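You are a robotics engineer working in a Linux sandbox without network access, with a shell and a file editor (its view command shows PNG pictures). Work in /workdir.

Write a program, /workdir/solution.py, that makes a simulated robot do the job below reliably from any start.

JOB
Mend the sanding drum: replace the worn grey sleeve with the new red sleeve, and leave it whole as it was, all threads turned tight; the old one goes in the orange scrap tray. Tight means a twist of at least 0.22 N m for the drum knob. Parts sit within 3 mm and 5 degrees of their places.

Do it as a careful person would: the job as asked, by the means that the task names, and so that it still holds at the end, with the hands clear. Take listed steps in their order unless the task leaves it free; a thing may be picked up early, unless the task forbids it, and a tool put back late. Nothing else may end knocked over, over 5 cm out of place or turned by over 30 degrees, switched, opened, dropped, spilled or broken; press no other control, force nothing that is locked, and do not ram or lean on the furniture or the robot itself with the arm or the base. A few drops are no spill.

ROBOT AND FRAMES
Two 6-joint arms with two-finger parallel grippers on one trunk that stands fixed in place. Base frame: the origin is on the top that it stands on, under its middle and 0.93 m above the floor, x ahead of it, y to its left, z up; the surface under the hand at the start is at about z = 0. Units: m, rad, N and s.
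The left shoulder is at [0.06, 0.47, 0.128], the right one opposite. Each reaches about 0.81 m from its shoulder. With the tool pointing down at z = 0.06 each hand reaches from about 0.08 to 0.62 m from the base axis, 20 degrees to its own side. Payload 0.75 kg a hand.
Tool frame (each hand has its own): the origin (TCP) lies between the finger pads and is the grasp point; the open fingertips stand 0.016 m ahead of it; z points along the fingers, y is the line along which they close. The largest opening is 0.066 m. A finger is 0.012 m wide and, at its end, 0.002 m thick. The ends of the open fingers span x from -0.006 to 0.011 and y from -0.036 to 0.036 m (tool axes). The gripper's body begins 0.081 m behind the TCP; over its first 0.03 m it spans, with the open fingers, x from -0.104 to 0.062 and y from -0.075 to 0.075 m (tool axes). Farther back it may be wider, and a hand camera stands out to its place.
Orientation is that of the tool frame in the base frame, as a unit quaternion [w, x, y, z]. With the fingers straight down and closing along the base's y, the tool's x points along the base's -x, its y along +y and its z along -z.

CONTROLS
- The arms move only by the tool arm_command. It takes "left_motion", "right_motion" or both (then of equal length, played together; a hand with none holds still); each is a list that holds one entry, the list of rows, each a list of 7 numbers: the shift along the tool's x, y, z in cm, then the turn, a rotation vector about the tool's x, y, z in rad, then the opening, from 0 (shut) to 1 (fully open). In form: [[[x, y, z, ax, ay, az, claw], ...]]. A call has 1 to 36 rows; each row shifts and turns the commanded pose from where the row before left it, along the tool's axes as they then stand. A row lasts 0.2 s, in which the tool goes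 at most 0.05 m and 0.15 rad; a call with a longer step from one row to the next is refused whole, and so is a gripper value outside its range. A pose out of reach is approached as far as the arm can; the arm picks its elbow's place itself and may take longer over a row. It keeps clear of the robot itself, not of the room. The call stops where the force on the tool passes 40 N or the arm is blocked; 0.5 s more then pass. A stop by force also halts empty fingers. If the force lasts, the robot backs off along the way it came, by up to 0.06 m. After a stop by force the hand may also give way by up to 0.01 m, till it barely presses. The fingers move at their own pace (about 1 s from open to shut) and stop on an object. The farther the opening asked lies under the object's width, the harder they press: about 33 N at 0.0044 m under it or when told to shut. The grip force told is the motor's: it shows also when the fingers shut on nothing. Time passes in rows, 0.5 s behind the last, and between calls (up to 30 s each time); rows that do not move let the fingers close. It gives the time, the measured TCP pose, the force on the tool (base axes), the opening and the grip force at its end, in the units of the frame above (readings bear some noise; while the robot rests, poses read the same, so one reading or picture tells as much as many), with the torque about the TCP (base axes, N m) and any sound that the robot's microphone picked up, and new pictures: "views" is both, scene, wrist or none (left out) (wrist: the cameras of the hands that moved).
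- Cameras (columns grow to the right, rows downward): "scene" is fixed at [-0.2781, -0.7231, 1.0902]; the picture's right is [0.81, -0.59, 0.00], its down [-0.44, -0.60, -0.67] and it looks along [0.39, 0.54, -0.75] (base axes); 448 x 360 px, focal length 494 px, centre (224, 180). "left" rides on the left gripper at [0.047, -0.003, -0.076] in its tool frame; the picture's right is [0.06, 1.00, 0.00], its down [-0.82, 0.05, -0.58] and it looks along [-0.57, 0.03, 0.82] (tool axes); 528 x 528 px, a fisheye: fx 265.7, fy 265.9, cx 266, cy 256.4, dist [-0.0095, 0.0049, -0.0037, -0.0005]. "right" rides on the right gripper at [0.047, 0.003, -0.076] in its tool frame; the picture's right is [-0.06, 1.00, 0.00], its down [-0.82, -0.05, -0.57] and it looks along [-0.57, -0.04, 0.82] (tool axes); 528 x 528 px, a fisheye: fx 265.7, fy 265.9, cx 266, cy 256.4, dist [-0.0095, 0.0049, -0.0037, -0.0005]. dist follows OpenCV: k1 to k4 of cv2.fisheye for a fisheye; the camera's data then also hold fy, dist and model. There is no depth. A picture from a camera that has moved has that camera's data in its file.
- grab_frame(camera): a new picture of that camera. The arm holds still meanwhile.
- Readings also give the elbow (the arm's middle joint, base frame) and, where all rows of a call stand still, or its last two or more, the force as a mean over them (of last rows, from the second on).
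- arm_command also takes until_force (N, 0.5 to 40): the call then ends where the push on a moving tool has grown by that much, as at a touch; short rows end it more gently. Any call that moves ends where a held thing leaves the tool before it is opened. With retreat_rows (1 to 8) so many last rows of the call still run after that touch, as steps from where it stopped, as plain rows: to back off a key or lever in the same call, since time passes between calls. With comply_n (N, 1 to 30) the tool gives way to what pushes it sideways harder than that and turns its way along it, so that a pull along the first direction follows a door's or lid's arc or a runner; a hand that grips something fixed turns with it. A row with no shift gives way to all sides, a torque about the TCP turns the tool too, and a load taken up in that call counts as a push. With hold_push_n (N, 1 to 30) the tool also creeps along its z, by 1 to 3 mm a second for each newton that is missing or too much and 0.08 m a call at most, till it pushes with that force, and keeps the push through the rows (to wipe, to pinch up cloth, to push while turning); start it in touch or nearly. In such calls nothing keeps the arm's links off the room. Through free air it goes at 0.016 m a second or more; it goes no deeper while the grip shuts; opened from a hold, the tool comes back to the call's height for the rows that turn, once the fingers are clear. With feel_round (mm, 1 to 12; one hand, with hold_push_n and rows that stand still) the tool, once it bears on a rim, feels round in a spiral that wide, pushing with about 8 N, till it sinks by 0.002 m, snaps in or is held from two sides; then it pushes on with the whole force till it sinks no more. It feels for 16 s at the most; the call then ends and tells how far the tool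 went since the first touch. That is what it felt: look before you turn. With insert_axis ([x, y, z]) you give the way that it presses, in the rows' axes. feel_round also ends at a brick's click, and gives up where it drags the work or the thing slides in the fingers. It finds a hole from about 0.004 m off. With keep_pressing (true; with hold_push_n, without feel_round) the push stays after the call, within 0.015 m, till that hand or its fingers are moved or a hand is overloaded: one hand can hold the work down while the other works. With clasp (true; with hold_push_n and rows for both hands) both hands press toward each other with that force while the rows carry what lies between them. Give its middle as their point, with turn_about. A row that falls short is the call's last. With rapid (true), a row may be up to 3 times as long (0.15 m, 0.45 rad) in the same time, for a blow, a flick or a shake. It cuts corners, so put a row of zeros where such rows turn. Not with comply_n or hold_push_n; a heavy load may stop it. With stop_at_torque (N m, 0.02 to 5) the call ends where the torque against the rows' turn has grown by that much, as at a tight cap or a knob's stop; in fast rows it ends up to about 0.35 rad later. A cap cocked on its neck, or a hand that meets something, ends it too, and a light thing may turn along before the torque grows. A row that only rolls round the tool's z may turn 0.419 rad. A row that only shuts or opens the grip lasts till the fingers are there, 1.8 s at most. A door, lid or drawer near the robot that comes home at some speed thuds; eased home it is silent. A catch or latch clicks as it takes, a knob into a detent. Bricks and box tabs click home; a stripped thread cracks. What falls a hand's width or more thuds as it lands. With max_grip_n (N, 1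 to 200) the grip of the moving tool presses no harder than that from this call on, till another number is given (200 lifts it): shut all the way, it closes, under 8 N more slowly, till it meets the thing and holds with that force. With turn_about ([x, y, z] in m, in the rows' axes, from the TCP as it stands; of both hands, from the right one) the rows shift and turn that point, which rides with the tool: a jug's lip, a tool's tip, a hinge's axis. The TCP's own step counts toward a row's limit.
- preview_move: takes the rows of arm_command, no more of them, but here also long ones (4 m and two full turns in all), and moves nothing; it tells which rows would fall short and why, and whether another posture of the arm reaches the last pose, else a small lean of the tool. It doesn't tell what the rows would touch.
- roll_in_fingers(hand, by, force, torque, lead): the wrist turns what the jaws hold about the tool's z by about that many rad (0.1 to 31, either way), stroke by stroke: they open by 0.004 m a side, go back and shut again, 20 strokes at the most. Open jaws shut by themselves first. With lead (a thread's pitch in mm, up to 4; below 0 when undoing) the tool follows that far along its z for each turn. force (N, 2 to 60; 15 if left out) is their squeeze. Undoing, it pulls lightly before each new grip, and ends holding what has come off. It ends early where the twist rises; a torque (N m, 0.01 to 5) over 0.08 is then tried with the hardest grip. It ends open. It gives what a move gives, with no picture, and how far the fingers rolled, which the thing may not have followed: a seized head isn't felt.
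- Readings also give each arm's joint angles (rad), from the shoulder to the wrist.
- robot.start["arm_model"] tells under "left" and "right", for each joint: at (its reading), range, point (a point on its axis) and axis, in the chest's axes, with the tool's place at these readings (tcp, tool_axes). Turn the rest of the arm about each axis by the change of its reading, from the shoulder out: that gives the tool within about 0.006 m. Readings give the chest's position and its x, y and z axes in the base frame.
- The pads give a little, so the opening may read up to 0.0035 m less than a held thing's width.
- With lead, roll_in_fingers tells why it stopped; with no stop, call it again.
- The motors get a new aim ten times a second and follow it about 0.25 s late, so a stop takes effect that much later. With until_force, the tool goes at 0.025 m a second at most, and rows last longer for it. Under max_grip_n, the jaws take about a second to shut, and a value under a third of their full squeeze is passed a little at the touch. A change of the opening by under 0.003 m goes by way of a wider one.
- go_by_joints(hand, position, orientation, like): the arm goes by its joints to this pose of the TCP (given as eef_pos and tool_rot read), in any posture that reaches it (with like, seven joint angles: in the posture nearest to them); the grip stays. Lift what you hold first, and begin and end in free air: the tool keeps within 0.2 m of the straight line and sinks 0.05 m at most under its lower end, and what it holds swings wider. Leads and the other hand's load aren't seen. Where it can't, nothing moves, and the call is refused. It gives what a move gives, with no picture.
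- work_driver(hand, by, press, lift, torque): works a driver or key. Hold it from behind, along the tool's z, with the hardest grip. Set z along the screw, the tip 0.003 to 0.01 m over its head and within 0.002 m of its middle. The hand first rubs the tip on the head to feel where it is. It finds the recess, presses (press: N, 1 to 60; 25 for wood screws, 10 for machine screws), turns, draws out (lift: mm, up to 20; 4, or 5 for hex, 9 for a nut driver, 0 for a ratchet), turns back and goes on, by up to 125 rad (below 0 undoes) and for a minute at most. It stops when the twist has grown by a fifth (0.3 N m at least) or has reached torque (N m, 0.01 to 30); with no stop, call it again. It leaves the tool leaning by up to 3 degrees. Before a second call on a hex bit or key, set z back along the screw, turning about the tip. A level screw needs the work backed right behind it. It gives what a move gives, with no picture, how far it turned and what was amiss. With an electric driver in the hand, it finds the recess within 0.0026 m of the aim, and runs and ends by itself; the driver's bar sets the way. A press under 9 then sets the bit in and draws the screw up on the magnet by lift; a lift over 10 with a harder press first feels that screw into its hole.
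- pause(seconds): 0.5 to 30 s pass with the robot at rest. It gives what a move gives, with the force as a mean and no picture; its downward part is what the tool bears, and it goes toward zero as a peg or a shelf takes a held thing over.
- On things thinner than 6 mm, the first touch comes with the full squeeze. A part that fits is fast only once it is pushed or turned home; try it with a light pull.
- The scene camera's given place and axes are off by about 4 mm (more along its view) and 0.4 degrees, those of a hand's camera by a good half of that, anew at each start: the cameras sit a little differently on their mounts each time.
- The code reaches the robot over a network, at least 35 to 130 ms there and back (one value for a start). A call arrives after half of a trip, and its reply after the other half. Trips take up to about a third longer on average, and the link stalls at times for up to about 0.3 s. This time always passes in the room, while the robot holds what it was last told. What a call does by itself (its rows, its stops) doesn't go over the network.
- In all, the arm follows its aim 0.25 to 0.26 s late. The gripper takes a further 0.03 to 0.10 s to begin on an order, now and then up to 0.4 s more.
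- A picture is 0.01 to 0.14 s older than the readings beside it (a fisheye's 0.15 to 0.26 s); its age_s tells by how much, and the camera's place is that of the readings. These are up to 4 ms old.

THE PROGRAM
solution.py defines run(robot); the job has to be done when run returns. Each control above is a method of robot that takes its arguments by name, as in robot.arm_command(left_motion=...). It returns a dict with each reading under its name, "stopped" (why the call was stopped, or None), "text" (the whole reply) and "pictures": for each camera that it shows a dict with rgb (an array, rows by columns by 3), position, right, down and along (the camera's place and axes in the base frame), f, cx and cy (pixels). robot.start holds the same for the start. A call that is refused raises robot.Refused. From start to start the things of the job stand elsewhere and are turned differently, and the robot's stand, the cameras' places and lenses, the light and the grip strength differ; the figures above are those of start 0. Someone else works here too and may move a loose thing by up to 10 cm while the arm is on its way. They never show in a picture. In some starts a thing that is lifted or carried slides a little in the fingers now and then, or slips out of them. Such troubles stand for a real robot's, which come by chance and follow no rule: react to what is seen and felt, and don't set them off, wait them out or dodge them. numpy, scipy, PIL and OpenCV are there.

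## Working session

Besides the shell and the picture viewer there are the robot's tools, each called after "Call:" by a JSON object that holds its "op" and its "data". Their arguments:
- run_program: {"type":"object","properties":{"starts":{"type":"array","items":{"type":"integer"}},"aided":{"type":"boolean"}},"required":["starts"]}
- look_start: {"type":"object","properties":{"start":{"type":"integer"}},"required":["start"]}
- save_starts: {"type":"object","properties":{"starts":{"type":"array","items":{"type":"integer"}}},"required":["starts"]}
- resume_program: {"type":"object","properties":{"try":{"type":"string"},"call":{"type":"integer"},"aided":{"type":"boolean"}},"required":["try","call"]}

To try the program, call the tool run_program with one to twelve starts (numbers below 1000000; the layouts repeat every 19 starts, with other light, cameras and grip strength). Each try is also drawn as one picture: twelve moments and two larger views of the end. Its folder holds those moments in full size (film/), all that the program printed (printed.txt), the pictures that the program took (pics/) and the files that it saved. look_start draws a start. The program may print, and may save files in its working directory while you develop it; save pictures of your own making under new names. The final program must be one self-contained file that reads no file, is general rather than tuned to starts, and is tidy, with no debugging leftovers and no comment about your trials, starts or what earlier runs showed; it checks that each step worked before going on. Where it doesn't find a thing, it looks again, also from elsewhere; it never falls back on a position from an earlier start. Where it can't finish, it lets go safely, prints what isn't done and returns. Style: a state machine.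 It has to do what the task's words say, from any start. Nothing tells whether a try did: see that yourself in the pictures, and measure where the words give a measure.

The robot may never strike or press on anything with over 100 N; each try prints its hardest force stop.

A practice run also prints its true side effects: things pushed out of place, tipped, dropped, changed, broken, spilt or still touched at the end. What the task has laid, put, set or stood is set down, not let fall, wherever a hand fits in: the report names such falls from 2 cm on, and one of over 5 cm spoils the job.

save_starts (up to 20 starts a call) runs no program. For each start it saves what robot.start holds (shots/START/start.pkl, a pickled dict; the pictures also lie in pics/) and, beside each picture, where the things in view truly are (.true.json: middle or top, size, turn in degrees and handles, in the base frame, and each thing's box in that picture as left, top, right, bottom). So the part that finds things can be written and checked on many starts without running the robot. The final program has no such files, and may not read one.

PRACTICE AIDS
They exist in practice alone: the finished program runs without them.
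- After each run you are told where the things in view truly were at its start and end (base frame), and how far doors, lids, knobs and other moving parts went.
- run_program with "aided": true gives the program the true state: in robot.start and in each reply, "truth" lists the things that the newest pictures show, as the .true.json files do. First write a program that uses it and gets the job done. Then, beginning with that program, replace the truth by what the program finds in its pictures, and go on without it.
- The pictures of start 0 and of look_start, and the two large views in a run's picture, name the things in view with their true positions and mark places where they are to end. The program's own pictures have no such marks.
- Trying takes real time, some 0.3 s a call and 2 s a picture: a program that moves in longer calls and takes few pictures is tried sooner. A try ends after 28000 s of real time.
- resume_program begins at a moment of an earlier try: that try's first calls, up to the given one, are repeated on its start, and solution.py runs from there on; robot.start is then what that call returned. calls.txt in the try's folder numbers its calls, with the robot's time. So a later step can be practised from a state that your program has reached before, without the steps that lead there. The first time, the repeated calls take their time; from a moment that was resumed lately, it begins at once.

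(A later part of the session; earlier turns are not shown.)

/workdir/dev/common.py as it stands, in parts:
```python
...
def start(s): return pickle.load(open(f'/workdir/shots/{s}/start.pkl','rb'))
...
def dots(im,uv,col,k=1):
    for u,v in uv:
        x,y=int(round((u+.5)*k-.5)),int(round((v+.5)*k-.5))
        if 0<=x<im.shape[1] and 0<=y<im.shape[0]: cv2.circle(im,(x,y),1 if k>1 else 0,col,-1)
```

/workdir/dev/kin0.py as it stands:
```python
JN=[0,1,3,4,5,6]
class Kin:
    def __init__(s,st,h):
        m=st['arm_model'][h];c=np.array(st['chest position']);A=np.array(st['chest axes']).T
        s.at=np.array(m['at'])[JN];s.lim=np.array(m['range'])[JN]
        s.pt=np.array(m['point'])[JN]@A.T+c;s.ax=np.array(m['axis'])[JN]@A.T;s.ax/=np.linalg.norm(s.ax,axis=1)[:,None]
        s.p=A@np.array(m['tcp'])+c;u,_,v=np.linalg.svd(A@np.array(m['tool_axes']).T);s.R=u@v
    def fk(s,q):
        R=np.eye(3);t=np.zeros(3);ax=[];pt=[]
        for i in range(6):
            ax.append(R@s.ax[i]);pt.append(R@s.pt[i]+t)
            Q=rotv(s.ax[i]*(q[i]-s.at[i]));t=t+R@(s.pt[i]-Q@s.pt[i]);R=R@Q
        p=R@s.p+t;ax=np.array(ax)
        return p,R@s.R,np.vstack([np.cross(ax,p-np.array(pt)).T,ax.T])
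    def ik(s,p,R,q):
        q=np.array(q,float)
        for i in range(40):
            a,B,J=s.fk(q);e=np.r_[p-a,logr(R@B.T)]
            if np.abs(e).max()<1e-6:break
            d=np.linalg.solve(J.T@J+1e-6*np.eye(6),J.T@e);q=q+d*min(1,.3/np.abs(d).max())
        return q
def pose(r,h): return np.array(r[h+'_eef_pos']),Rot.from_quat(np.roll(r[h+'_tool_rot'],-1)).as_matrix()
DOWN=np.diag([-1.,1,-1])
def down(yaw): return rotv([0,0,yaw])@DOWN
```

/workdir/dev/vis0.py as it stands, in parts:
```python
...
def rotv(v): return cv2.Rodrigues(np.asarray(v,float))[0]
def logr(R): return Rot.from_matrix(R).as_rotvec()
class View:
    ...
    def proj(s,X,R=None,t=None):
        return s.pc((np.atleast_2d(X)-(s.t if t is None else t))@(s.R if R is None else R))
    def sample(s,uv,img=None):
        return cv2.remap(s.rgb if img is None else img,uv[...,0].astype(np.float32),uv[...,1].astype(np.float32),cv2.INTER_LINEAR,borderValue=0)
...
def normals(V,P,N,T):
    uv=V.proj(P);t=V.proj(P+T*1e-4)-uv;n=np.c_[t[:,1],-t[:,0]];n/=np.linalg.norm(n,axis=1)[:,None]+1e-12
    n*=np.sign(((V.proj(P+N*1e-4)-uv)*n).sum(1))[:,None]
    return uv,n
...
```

View /workdir/dev/z.png

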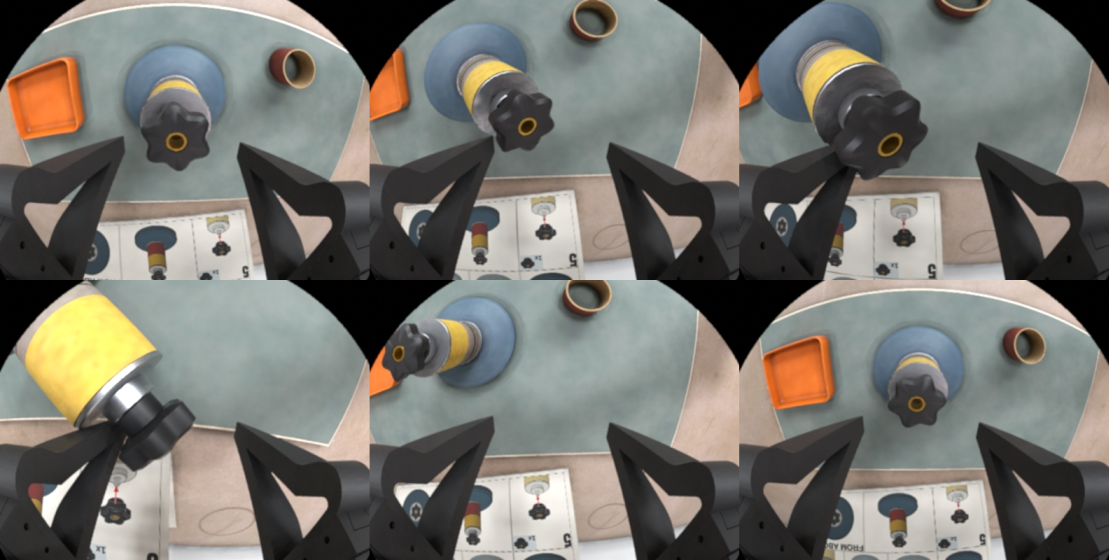

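View /workdir/runs/003_start7/film.png

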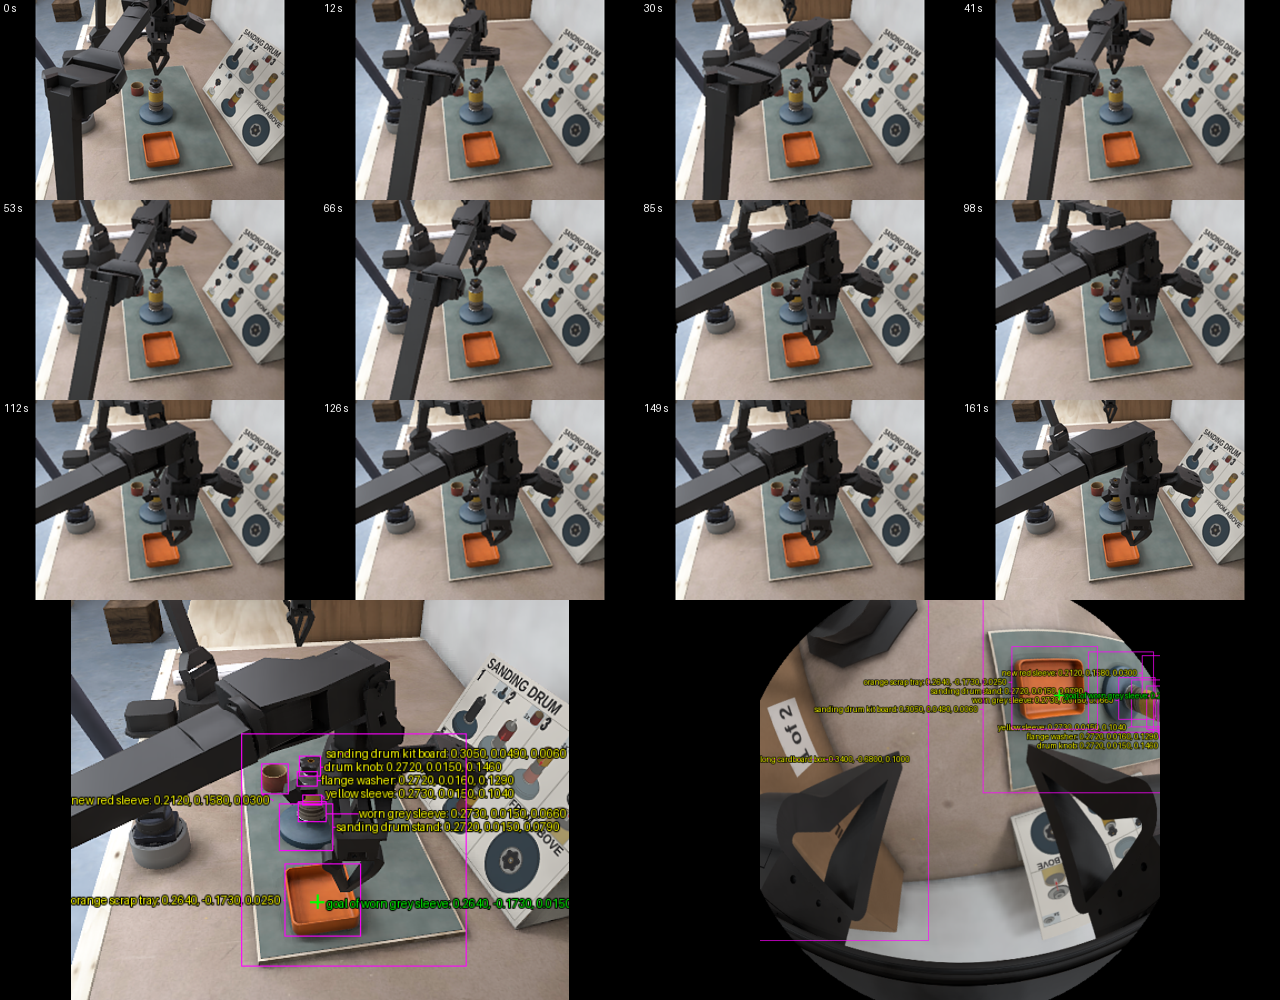

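```bash
cd /workdir/dev; cat > t4.py <<'E'
from common import *;exec(open('vis0.py').read());exec(open('kin0.py').read())
st,log=pickle.load(open('../runs/003_start7/log.pkl','rb'))
K={h:Kin(st,h) for h in('left','right')}
np.set_printoptions(linewidth=200,suppress=True)
D=[];Tq=[];qp=None
for i,(h,p,R,r) in enumerate(log):
    if h!='left' or i in(63,64,65):continue
    q=np.array(r[h+'_joint angles'])[JN];pm,Rm=pose(r,h);qc=K[h].ik(p,R,q)
    J=K[h].fk(q)[2];tau=J.T@np.r_[r[h+'_mean force'],r[h+'_torque']]
    D.append(qc-q);Tq.append(tau)
    if i>76:print(i,((qc-q)*1000).round().astype(int),tau.round(2),((q-qp)*1000).round().astype(int))
    qp=q
D=np.array(D);Tq=np.array(Tq)
for j in range(6):
    A=np.c_[Tq[:,j],np.ones(len(D))];x=np.linalg.lstsq(A,D[:,j],rcond=None)[0];print(j,x*1000,(A@x-D[:,j]).std()*1000,D[:,j].std()*1000)
E
python3 t4.py
```

```text
77 [ 0 11 -2  3 -1  1] [-0.01  0.09  0.99  0.07  0.88 -0.01] [0 0 0 0 0 0]
78 [-7  4 -9  9  5 -6] [-0.01 -1.04 -1.86 -0.02 -1.2   0.05] [-41   0   5  33   0   0]
79 [  2   7 -11   2   0   0] [-0.32  1.48  2.62 -0.12  1.69 -0.01] [ 36   0 -21 -26  27   3]
80 [ -4  17 -18   2   5  -1] [0.03 1.37 3.01 0.03 2.24 0.  ] [  0   2 -31   0  33 -17]
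81 [-3  8  6 -1 -6  4] [ 0.13 -1.28 -1.02  0.1  -0.2  -0.02] [ -2   3  12   9 -28   5]
82 [  3  17 -17  -1   8   3] [-0.05  1.32  3.05  0.07  2.32 -0.01] [  7   4 -10 -17   2  14]
83 [ 2  4 -4  1  6 -5] [-0.21 -1.09 -1.48 -0.06 -0.92 -0.  ] [2 0 3 0 1 0]
84 [-5 14 -9  5 -3  0] [-0.04  1.56  3.04 -0.02  2.25  0.05] [ -2  29 -59  10  42 -19]
85 [-5 -8  2  3 -7 -1] [ 0.06 -1.1  -2.09  0.05 -1.45  0.03] [ -1   2  31   3 -35   0]
86 [ -1 -20 -15   1   9   4] [-0.13 -0.88 -3.2  -0.02 -2.69 -0.04] [ 0 -5 42 -8 -1 22]
87 [ 1 -4 -6  3  0 -5] [-0.26  1.38  1.92 -0.07  1.22  0.  ] [  5  -2 -38  -5  12  -1]
88 [-4 -6  0  4 -4 -1] [ 0.16 -0.72 -1.13  0.11 -0.7  -0.02] [ 0  0  0  0 -2 -2]
89 [-1 -1 -6  3 -1  1] [-0.01  1.3   2.2  -0.06  1.47  0.04] [-4  0 -4  6  5 -9]
90 [ -3 -10   2   0  -3   3] [ 0.06  0.06 -0.2   0.06 -0.35 -0.08] [-1  0 11 -3 -7  0]
91 [  0 -24  -3   1  -1   4] [ 0.05 -0.91 -3.19  0.   -2.61 -0.05] [  0 -14  57  16 -29  11]
92 [-5 -2 -5  4  0  3] [ 0.35  1.44  2.23  0.04  1.42 -0.01] [ -4  -1 -76  14  29  14]
93 [  3 -36  13  -1  -9  -1] [-0.19 -0.64 -3.04 -0.02 -2.47  0.03] [  5 -35 164 -30 -92 -13]
94 [  2  14 -12   4   8  -6] [-0.03  1.07  2.57 -0.07  1.97  0.06] [ 14  33 -91  17  64 -15]
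95 [-3 -4 -8 -1  1  3] [ 0.09  1.61  2.54  0.01  1.59 -0.  ] [-26   0 -38  -1  28   7]
96 [ -6  -3 -15   2   8   3] [0.27 1.54 2.18 0.03 1.26 0.01] [ -1  -2 -20  14  30   5]
97 [  4 -25 -10   0   7   0] [-0.22 -0.55 -2.74 -0.09 -2.3  -0.04] [   5    2  112  -60 -133  -14]
98 [  3   6 -22   5  11   7] [-0.09  1.34  2.16 -0.07  1.35  0.  ] [  3  -2 -80  33  82   5]
99 [ 0  7 -1 -3 -4  7] [0.09 1.12 2.54 0.08 1.95 0.02] [ -2   7 -18   0  13   0]
100 [  4 -38  16  -4  -7  -5] [-0.16 -0.35 -2.33 -0.03 -2.31  0.01] [  2 -16  21 -20  -6  -5]
101 [ 1 -1  2 -2 -4 -5] [-0.16 -0.89 -1.92 -0.01 -1.3   0.01] [ 16   0  40  -7 -31  -5]
102 [-4 12 -9  3  0  2] [-0.2   1.32  2.89  0.01  2.29 -0.02] [  -9   39 -115  -28   77   17]
103 [  0 -21   2  -1  -1  -3] [ 0.02 -0.26 -2.49 -0.01 -1.69  0.04] [-103 -367  515   54 -142 -101]
104 [  5 -13   9 -10  -1   1] [ 0.05  0.07 -1.83  0.05 -1.29  0.03] [-471 -522  477    8   30 -470]
0 [-10.25532493  -0.03095182] 2.627908101014496 2.977339831735717
1 [ 9.56019348 -8.62793201] 15.161479141533265 17.723493772589897
2 [-2.59436375 -3.67860955] 6.686804370967165 8.945331068700183
3 [-14.05008798   0.87870188] 3.079580452137307 3.1744732097131387
4 [ 0.84873447 -0.16179352] 4.924150178905875 5.1422442805763655
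5 [-43.15982625   0.21849442] 3.3845001400745196 3.6547488964363817
```

```bash
cd /workdir/dev; cat > e3.py <<'E'
import pickle
def run(robot):
    st=robot.start;log=[];h='left';K=Kin(st,h)
    cmd=list(pose(st,h))
    def play(poses,g=1,hold=1):
        rows=[]
        for p,R in poses:
            rows.append([*(cmd[1].T@(p-cmd[0])*100),*logr(cmd[1].T@R),g]);cmd[:]=p,R
        rows+=[[0,0,0,0,0,0,g]]*hold
        r=robot.arm_command(**{h+'_motion':[[list(map(float,x)) for x in rows]]})
        if r['stopped']:print(r['stopped'])
        return r
    P=np.array([.30,.08,.22]);p0,R0=cmd
    r=play([(p0+(P-p0)*k/6,R0) for k in range(1,7)])
    q=K.ik(P,R0,np.array(r[h+'_joint angles'])[JN])
    def goq(dq,n,tag):
        nonlocal q
        r=play([K.fk(q+dq*k/n)[:2] for k in range(1,n+1)]);q=q+dq
        log.append((tag,q.copy(),r))
    E=np.eye(6)
    for j in range(6):
        a=.006 if j in(1,2) else .004
        for s in [1]*8+[-1]*16+[1]*8: goq(E[j]*a*s,1,f'j{j}')
    rng=np.random.default_rng(1);qb=q.copy()
    for n in(1,3,8):
        for k in range(16):
            t=K.ik(P+rng.uniform(-1,1,3)*.012,R0,qb);goq(t-q,n,f'n{n}')
    r=robot.go_by_joints(hand=h,position=[.3,.1,.22],orientation=[0,0,1,0]);print(r['text'])
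    r=robot.go_by_joints(hand=h,position=[.3,.1,.20],orientation=[0,0,1,0]);print(r[h+'_eef_pos'],r['time'])
    r=robot.go_by_joints(hand=h,position=[.3,.1,.22],orientation=[0,0,1,0]);print(r[h+'_eef_pos'],r['time'])
    r=robot.go_by_joints(hand=h,position=[.3,.1,.22],orientation=[0,0,1,0]);print(r[h+'_eef_pos'],r['time'])
    pickle.dump((st,log),open('log.pkl','wb'))
E
cat vis0.py kin0.py e3.py > ../solution.py
```

```text
(no output)
```

Call:
{"op": "run_program", "data": {"starts": [7]}}

```text
start 7: the program ran to its end; ended at 282 s after 245 calls; force stops 0; side effects: none; picture: runs/004_start7/film.png
truly, at the start (base frame, m): sanding drum stand middle [0.273, 0.013, 0.079], turned -82.0 degrees; new red sleeve middle [0.212, 0.158, 0.03], turned -149.0 degrees; yellow sleeve middle [0.273, 0.013, 0.104], turned -82.0 degrees; flange washer middle [0.273, 0.013, 0.129], turned -82.0 degrees; drum knob middle [0.273, 0.013, 0.146], turned -82.0 degrees; worn grey sleeve middle [0.273, 0.013, 0.066], turned -82.0 degrees; scrap top [0.264, -0.173, 0.015], turned -88.0 degrees; orange scrap tray middle [0.264, -0.173, 0.025], turned -88.0 degrees; sanding drum kit board middle [0.305, 0.049, 0.006], turned -88.0 degrees; sanding drum leaflet middle [0.614, -0.033, 0.133], turned -82.0 degrees
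truly, at the end (base frame, m): sanding drum stand middle [0.273, 0.013, 0.079], turned -82.0 degrees; new red sleeve middle [0.212, 0.158, 0.03], turned -149.0 degrees; yellow sleeve middle [0.273, 0.013, 0.104], turned -82.0 degrees; flange washer middle [0.273, 0.013, 0.129], turned -82.0 degrees; drum knob middle [0.273, 0.013, 0.146], turned -82.0 degrees; worn grey sleeve middle [0.273, 0.013, 0.066], turned -82.0 degrees; scrap top [0.264, -0.173, 0.015], turned -88.0 degrees; sanding drum kit board middle [0.305, 0.049, 0.006], turned -88.0 degrees; orange scrap tray middle [0.264, -0.173, 0.025], turned -88.0 degrees; sanding drum leaflet middle [0.614, -0.033, 0.133], turned -82.0 degrees
time: 278.9
left_eef_pos: [0.3008, 0.0964, 0.2014]
left_tool_rot: [-0.012, 0.0, 1.0, 0.017]
left_wrist_force: [5.1, -8.7, 2.4]
left_torque: [0.17, 0.06, 0.03]
left_opening: 0.0661
left_grasp_force: 0.1
left_joint angles: [0.997, 0.326, 0.0, 1.216, 0.003, 1.639, 0.995]
left_elbow: [0.1426, 0.341, 0.3944]
right_eef_pos: [0.2705, -0.1049, 0.2863]
right_tool_rot: [-0.002, 0.001, 1.0, -0.007]
right_wrist_force: [1.1, 0.3, -0.8]
right_torque: [0.03, -0.02, 0.03]
right_opening: 0.066
right_grasp_force: 0.1
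right_joint angles: [1.049, 0.265, 0.0, 1.023, -0.002, 1.869, 1.049]
right_elbow: [0.1268, -0.3536, 0.4046]
chest position: [-0.0001, -0.0, 0.1279]
chest axes: [[1.0, 0.0, 0.0], [0.0, 1.0, 0.0], [0.0, 0.0, 1.0]]
[0.3007, 0.0977, 0.1824] 279.8
[0.2999, 0.0985, 0.1985] 280.7
[0.3003, 0.0987, 0.1993] 281.6
```

```bash
cd /workdir/dev; cat > plot.py <<'E'
import numpy as np,cv2
def plot(series,w=420,h=260,title='',line=True):
    im=np.full((h,w,3),255,np.uint8);X=np.concatenate([s[0] for s in series]);Y=np.concatenate([s[1] for s in series])
    x0,x1,y0,y1=X.min(),X.max()+1e-9,Y.min(),Y.max()+1e-9
    cols=[(200,0,0),(0,0,220),(0,150,0),(0,140,200),(150,0,150),(90,90,90)]
    f=lambda x,y:(int(45+(x-x0)/(x1-x0)*(w-55)),int(h-20-(y-y0)/(y1-y0)*(h-40)))
    if y0<0<y1:cv2.line(im,f(x0,0),f(x1,0),(200,200,200))
    for k,(x,y) in enumerate(series):
        P=[f(a,b) for a,b in zip(x,y)]
        for i,p in enumerate(P):
            cv2.circle(im,p,2,cols[k%6],-1)
            if line and i:cv2.line(im,P[i-1],p,cols[k%6])
    for t,p in((f'{y1:.3g}',(0,25)),(f'{y0:.3g}',(0,h-20)),(f'{x0:.3g}',(45,h-4)),(f'{x1:.3g}',(w-45,h-4)),(title,(120,14))):cv2.putText(im,t,p,0,.4,(0,0,0))
    return im
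def grid(ims,n):
    ims=list(ims)
    while len(ims)%n:ims.append(ims[0]*0)
    return np.vstack([np.hstack(ims[i:i+n]) for i in range(0,len(ims),n)])
E
cat > t4.py <<'E'
from common import *;from plot import *;exec(open('vis0.py').read());exec(open('kin0.py').read())
st,log=pickle.load(open('../runs/004_start7/log.pkl','rb'))
h='left';K=Kin(st,h)
QC=np.array([l[1] for l in log]);Q=np.array([np.array(l[2][h+'_joint angles'])[JN] for l in log]);tags=np.array([l[0] for l in log])
ims=[]
for j in range(6):
    m=np.where(tags==f'j{j}')[0];i=np.arange(len(m))
    ims.append(plot([(i,(QC[m,j]-QC[0,j])*1e3),(i,(Q[m,j]-QC[0,j])*1e3)],title=f'j{j} cmd/read',h=200))
dQ=np.diff(QC,axis=0,prepend=QC[:1])
for j in range(6):
    ims.append(plot([(dQ[tags==t,j]*1e3,(QC-Q)[tags==t,j]*1e3) for t in('n1','n3','n8')],title=f'j{j} lag vs step',line=False,h=200))
ims.append(plot([(np.arange(192),(QC-Q)[:192,j]*1e3) for j in(0,1,2)],h=200));ims.append(plot([(np.arange(192),(QC-Q)[:192,j]*1e3) for j in(3,4,5)],h=200))
cv2.imwrite('z.png',grid(ims,3))
E
python3 t4.py
```

```text
(no output)
```

View /workdir/dev/z.png

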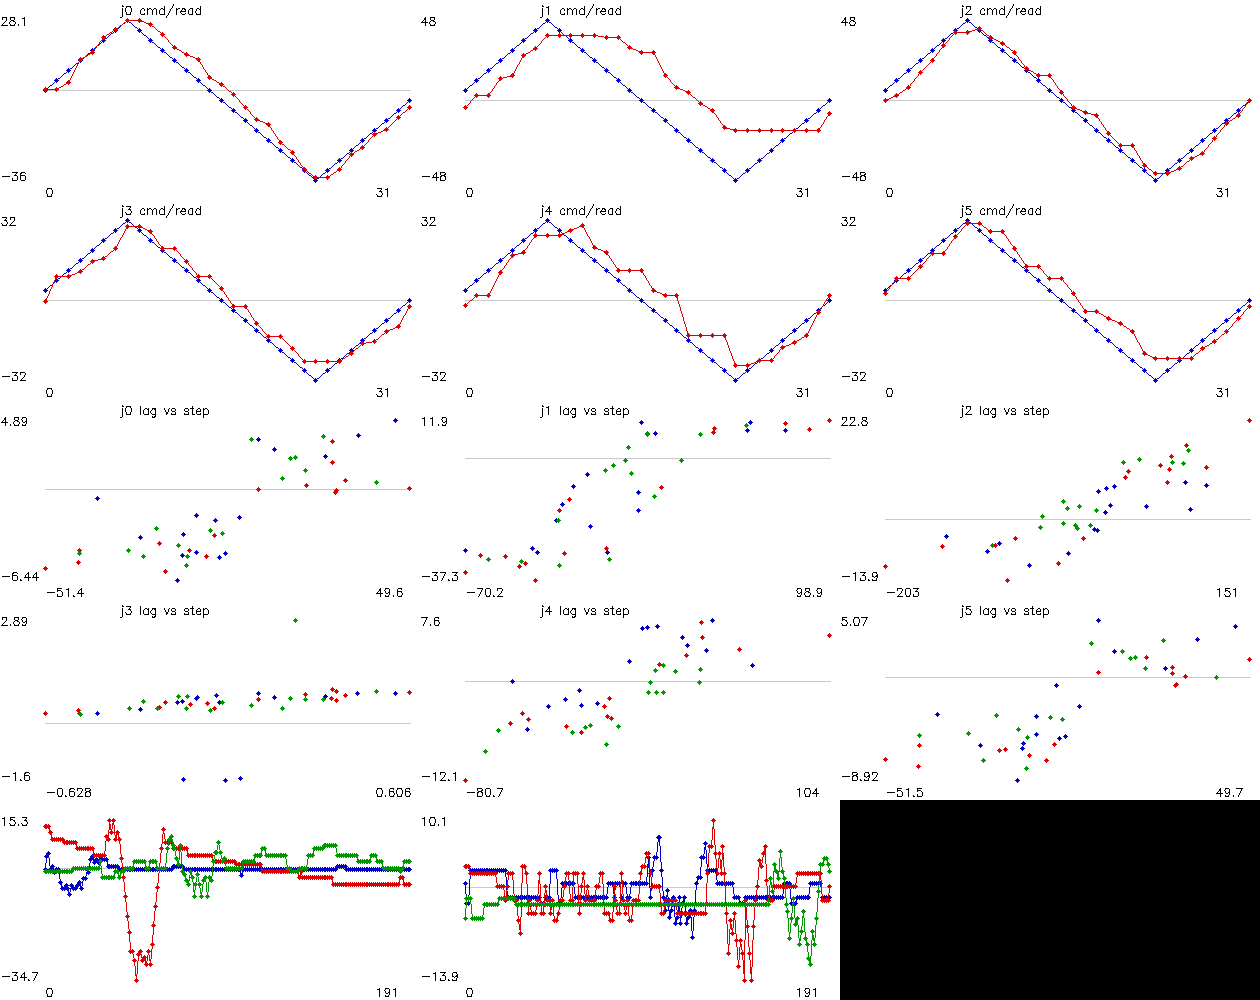

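```bash
cd /workdir/dev; cat > t5.py <<'E'
from common import *;exec(open('vis0.py').read());exec(open('kin0.py').read())
st,log=pickle.load(open('../runs/003_start7/log.pkl','rb'))
out=[]
for i,h in((77,'left'),(73,'left'),(25,'right'),(23,'right')):
    r=log[i][3];V=View(r['pictures'][h]);p,R=pose(r,h);o=r[h+'_opening'];k=3
    im=cv2.resize(((V.rgb[:,:,::-1]/255)**.55*255).astype(np.uint8),None,fx=k,fy=k,interpolation=cv2.INTER_CUBIC)
    for sg in(1,-1):
        X=np.array([[x,sg*o/2,z] for x in(-.006,0,.006) for z in(.016,.008,0,-.01,-.02)])
        dots(im,V.proj(X@R.T+p),(0,0,255),k)
    out.append(im[170*k:340*k,130*k:410*k]);print(o)
cv2.imwrite('z.png',np.vstack([np.hstack(out[:2]),np.hstack(out[2:])]))
E
python3 t5.py
```

```text
0.0662
0.0169
0.066
0.0001
```

View /workdir/dev/z.png

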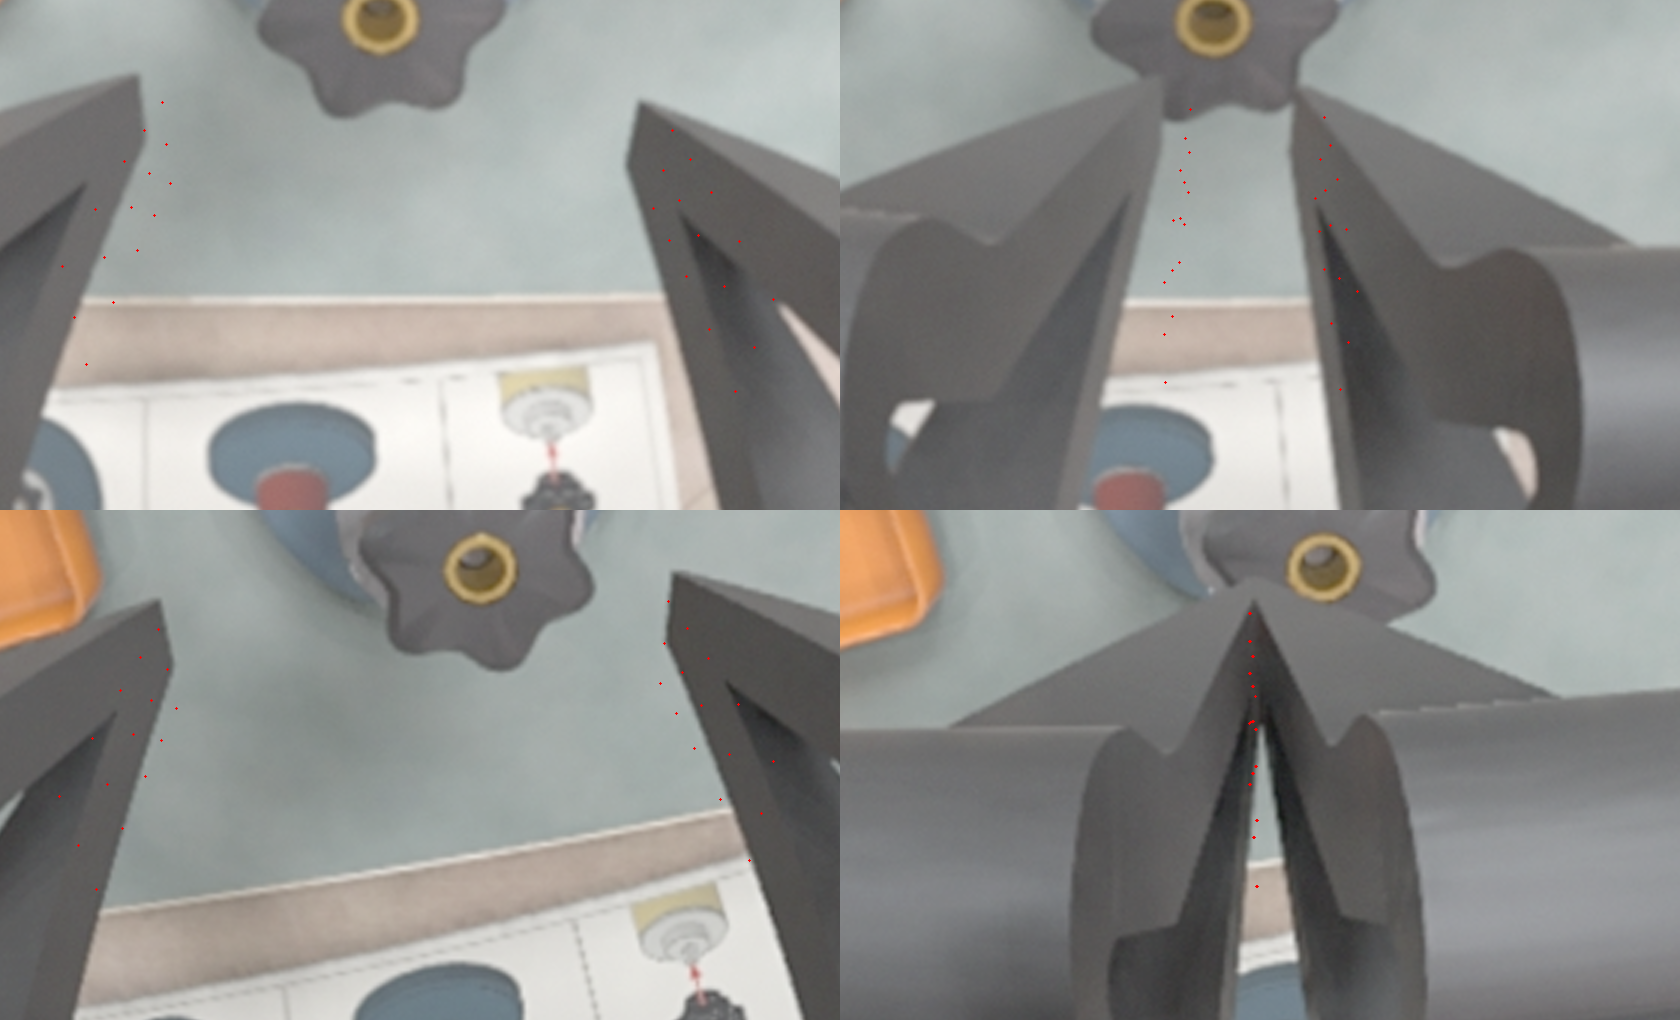

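```bash
cd /workdir/dev; cat > t6.py <<'E'
from common import *;exec(open('vis0.py').read());exec(open('kin0.py').read())
from scipy.optimize import least_squares
np.set_printoptions(linewidth=200,suppress=True)
st,log=pickle.load(open('../runs/003_start7/log.pkl','rb'))
obs=[]
def add(r,h,key):
    V=View(r['pictures'][h]);p,R=pose(r,h);V.R=R.T@V.R0;V.t=R.T@(V.t0-p);obs.append((V,r[h+'_opening'],key))
keys=[]
for s in range(19):
    d=start(s)
    for h in('left','right'): keys.append((s,h));add(d,h,len(keys)-1)
for i,h in[(69,'left'),(71,'left'),(73,'left'),(17,'right'),(19,'right'),(21,'right')]: add(log[i][3],h,keys.index((7,h)))
# segments in mm: (x,y offset,z)
m0=np.array([11,0,16, -2,0,16, -10,0,-30, 11,2,16, 18,18,-15.])
def segs(m):
    A,B,C,D,E=m.reshape(5,3)/1000
    return [(A,B,np.linspace(.2,.8,5),[0,-1,0]),(B,C,np.linspace(.08,.9,14),[-1,-1,0]),(D,E,np.linspace(.08,.8,12),[1,0,1])]
def pts(m,o):
    P=[];N=[];T=[]
    for sg in(1,-1):
        M=np.array([1,sg,1])
        for a,b,u,n in segs(m):
            for x in u:P.append((a+(b-a)*x+[0,o/2,0])*M);N.append(np.array(n)*M);T.append((b-a)*M/np.linalg.norm(b-a))
    return np.array(P),np.array(N,float),np.array(T)
def find(V,P,N,T,S):
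    uv,n=normals(V,P,N,T);o=np.arange(-S-2,S+2.01,.5);L=V.sample(uv[:,None]+o[None,:,None]*n[:,None]).mean(2)
    g=(L[:,5:-3]-L[:,3:-5]);g=g*(L[:,:-8]<80)
    k=g.argmax(1).clip(1,g.shape[1]-2);i=np.arange(len(k));y0,y1,y2=g[i,k-1],g[i,k],g[i,k+1]
    off=o[4+k]+.25*np.clip((y0-y2)/np.minimum(y0-2*y1+y2,-1e-6),-2,2)
    return y1>8,uv+off[:,None]*n,n
m=m0.copy();dt=np.zeros((len(keys),6));t0=[V.t.copy() for V,_,_ in obs];R0=[V.R.copy() for V,_,_ in obs]
free=[0,2,3,5,6,9,10,12,13]
for S,sc in((18,4),(10,2),(5,1),(3,.5),(3,.5)):
    Q=[]
    for i,(V,o,k) in enumerate(obs):
        V.t=t0[i]+dt[k,:3]/1000;V.R=rotv(dt[k,3:]/1000)@R0[i];Q.append(find(V,*pts(m,o),S))
    def f(x):
        mm=m.copy();mm[free]=x[:len(free)];d=x[len(free):].reshape(-1,6);r=[];c={}
        for i,(V,o,k) in enumerate(obs):
            o=round(o,4)
            if o not in c:c[o]=pts(mm,o)[0]
            g,q,n=Q[i];r.append((((V.proj(c[o],rotv(d[k,3:]/1000)@R0[i],t0[i]+d[k,:3]/1000)-q)*n).sum(1))*g)
        return np.concatenate(r+[d[:,:3].ravel()/2*.3,d[:,3:].ravel()/3.5*.3,(mm-m0)*.01])
    res=least_squares(f,np.r_[m[free],dt.ravel()],loss='cauchy',f_scale=sc,max_nfev=8)
    m[free]=res.x[:len(free)];dt=res.x[len(free):].reshape(-1,6);print(m.round(2).reshape(5,3).tolist(),np.median(np.abs(res.fun)))
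print(dt.std(0).round(2),dt.mean(0).round(2))
for h in(0,1):print((np.array(t0[h:38:2])*1000+dt[h::2,:3]).std(0),(np.array(t0[h:38:2])*1000).std(0),(np.array(t0[h:38:2])*1000).mean(0))
print(dt[14:16].round(1))
out=[]
for i in(14,15,40,43):
    V,o,k=obs[i];im=cv2.resize(((V.rgb[:,:,::-1]/255)**.55*255).astype(np.uint8),None,fx=2,fy=2,interpolation=cv2.INTER_CUBIC)
    dots(im,V.proj(pts(m,o)[0]),(0,0,255),2);out.append(im[340:760,140:920])
cv2.imwrite('z.png',np.vstack([np.hstack(out[:2]),np.hstack(out[2:])]))
E
python3 t6.py
```

```text
[[11.02, 0.0, 17.18], [-1.51, 0.0, 17.13], [-9.4, 0.0, -30.0], [8.67, 1.74, 16.0], [14.32, 17.33, -15.0]] 0.33411210995485974
[[11.07, 0.0, 17.1], [-1.55, 0.0, 17.15], [-9.44, 0.0, -30.0], [8.6, 2.04, 16.0], [14.59, 16.28, -15.0]] 0.18869758850017315
[[20.04, 0.0, 17.06], [-1.69, 0.0, 17.39], [-9.58, 0.0, -30.0], [7.93, 4.29, 16.0], [15.26, 13.63, -15.0]] 0.1349625910743848
[[-3.26, 0.0, 16.92], [-1.71, 0.0, 17.22], [-9.58, 0.0, -30.0], [7.98, 3.84, 16.0], [15.0, 14.35, -15.0]] 0.10501476001958483
[[-2.64, 0.0, 14.72], [-1.73, 0.0, 17.18], [-9.6, 0.0, -30.0], [8.12, 3.32, 16.0], [14.9, 14.7, -15.0]] 0.12807293175954113
[1.34 1.29 1.93 6.72 2.92 3.34] [-0.01 -0.26  0.06 -1.12 -0.16 -0.21]
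[1.33410948 1.08349692 1.69407332] [0.67758974 0.54747221 0.15606929] [ 46.95003357  -2.68702922 -75.1338452 ]
[1.39655093 0.85313894 2.1075863 ] [0.70191039 0.83683633 0.1733398 ] [ 47.18284001   2.92380698 -75.34864958]
[[-0.4  3.5 -2.4 -1.8  0.4 -4.1]
 [-1.8 -1.  -0.3 -3.8  1.8 -4.4]]
```

View /workdir/dev/z.png

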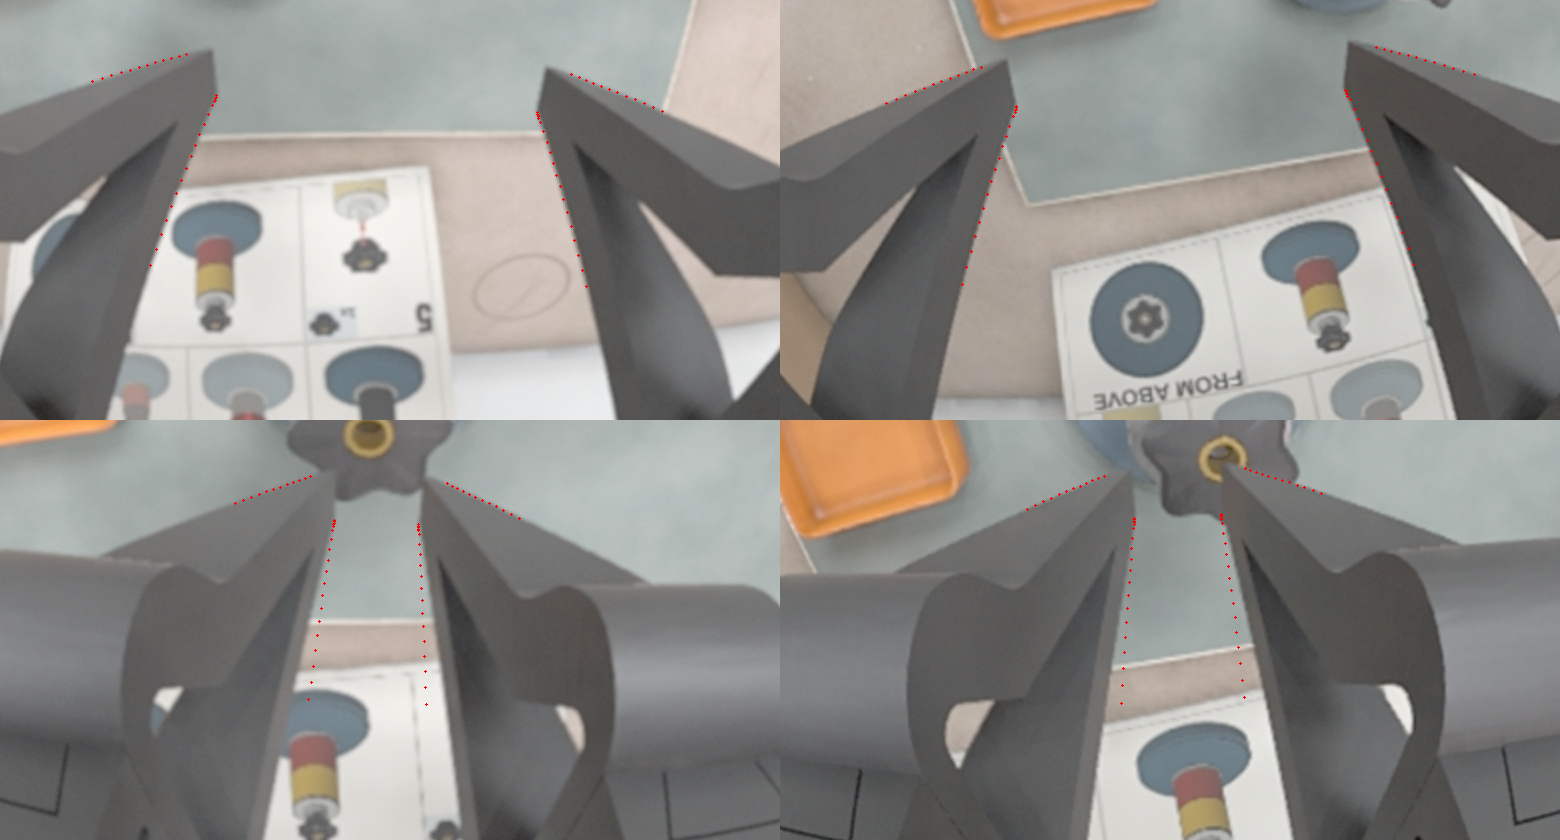

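```bash
cd /workdir/dev; sed -i 's/^m0=.*/m0=np.array([11,0,17, -1.6,0,17, -14,2.5,-30, 8.5,2,16, 14.6,16,-15.])/; s/^free=.*/free=[2,3,5,6,7,9,10,12,13]/' t6.py; python3 t6.py
```

```text
[[11.0, 0.0, 16.95], [-1.57, 0.0, 17.08], [-18.63, 4.72, -30.0], [8.28, 3.12, 16.0], [14.49, 16.71, -15.0]] 0.18363952590551813
[[11.0, 0.0, 17.26], [-1.56, 0.0, 17.3], [-18.82, 4.81, -30.0], [8.22, 3.71, 16.0], [14.84, 15.72, -15.0]] 0.1455993428339097
[[11.0, 0.0, 17.05], [-1.74, 0.0, 17.1], [-18.97, 4.83, -30.0], [8.1, 3.32, 16.0], [14.56, 15.78, -15.0]] 0.12339473721586396
[[11.0, 0.0, 17.05], [-1.67, 0.0, 17.16], [-19.03, 4.88, -30.0], [8.17, 3.27, 16.0], [14.57, 15.94, -15.0]] 0.1147659529004153
[[11.0, 0.0, 17.1], [-1.68, 0.0, 17.18], [-19.07, 4.9, -30.0], [8.17, 3.29, 16.0], [14.56, 16.02, -15.0]] 0.11130575789154235
[1.5  1.47 1.96 3.11 2.36 3.47] [ 0.   -0.35  0.02 -1.67  0.17 -0.64]
[1.53138953 1.51177841 1.76702083] [0.67758974 0.54747221 0.15606929] [ 46.95003357  -2.68702922 -75.1338452 ]
[1.53219412 1.27550179 2.10252868] [0.70191039 0.83683633 0.1733398 ] [ 47.18284001   2.92380698 -75.34864958]
[[-0.2  2.8 -2.8 -7.5  0.3 -7.2]
 [-1.2 -1.3 -1.2 -5.6 -0.9 -6.8]]
```

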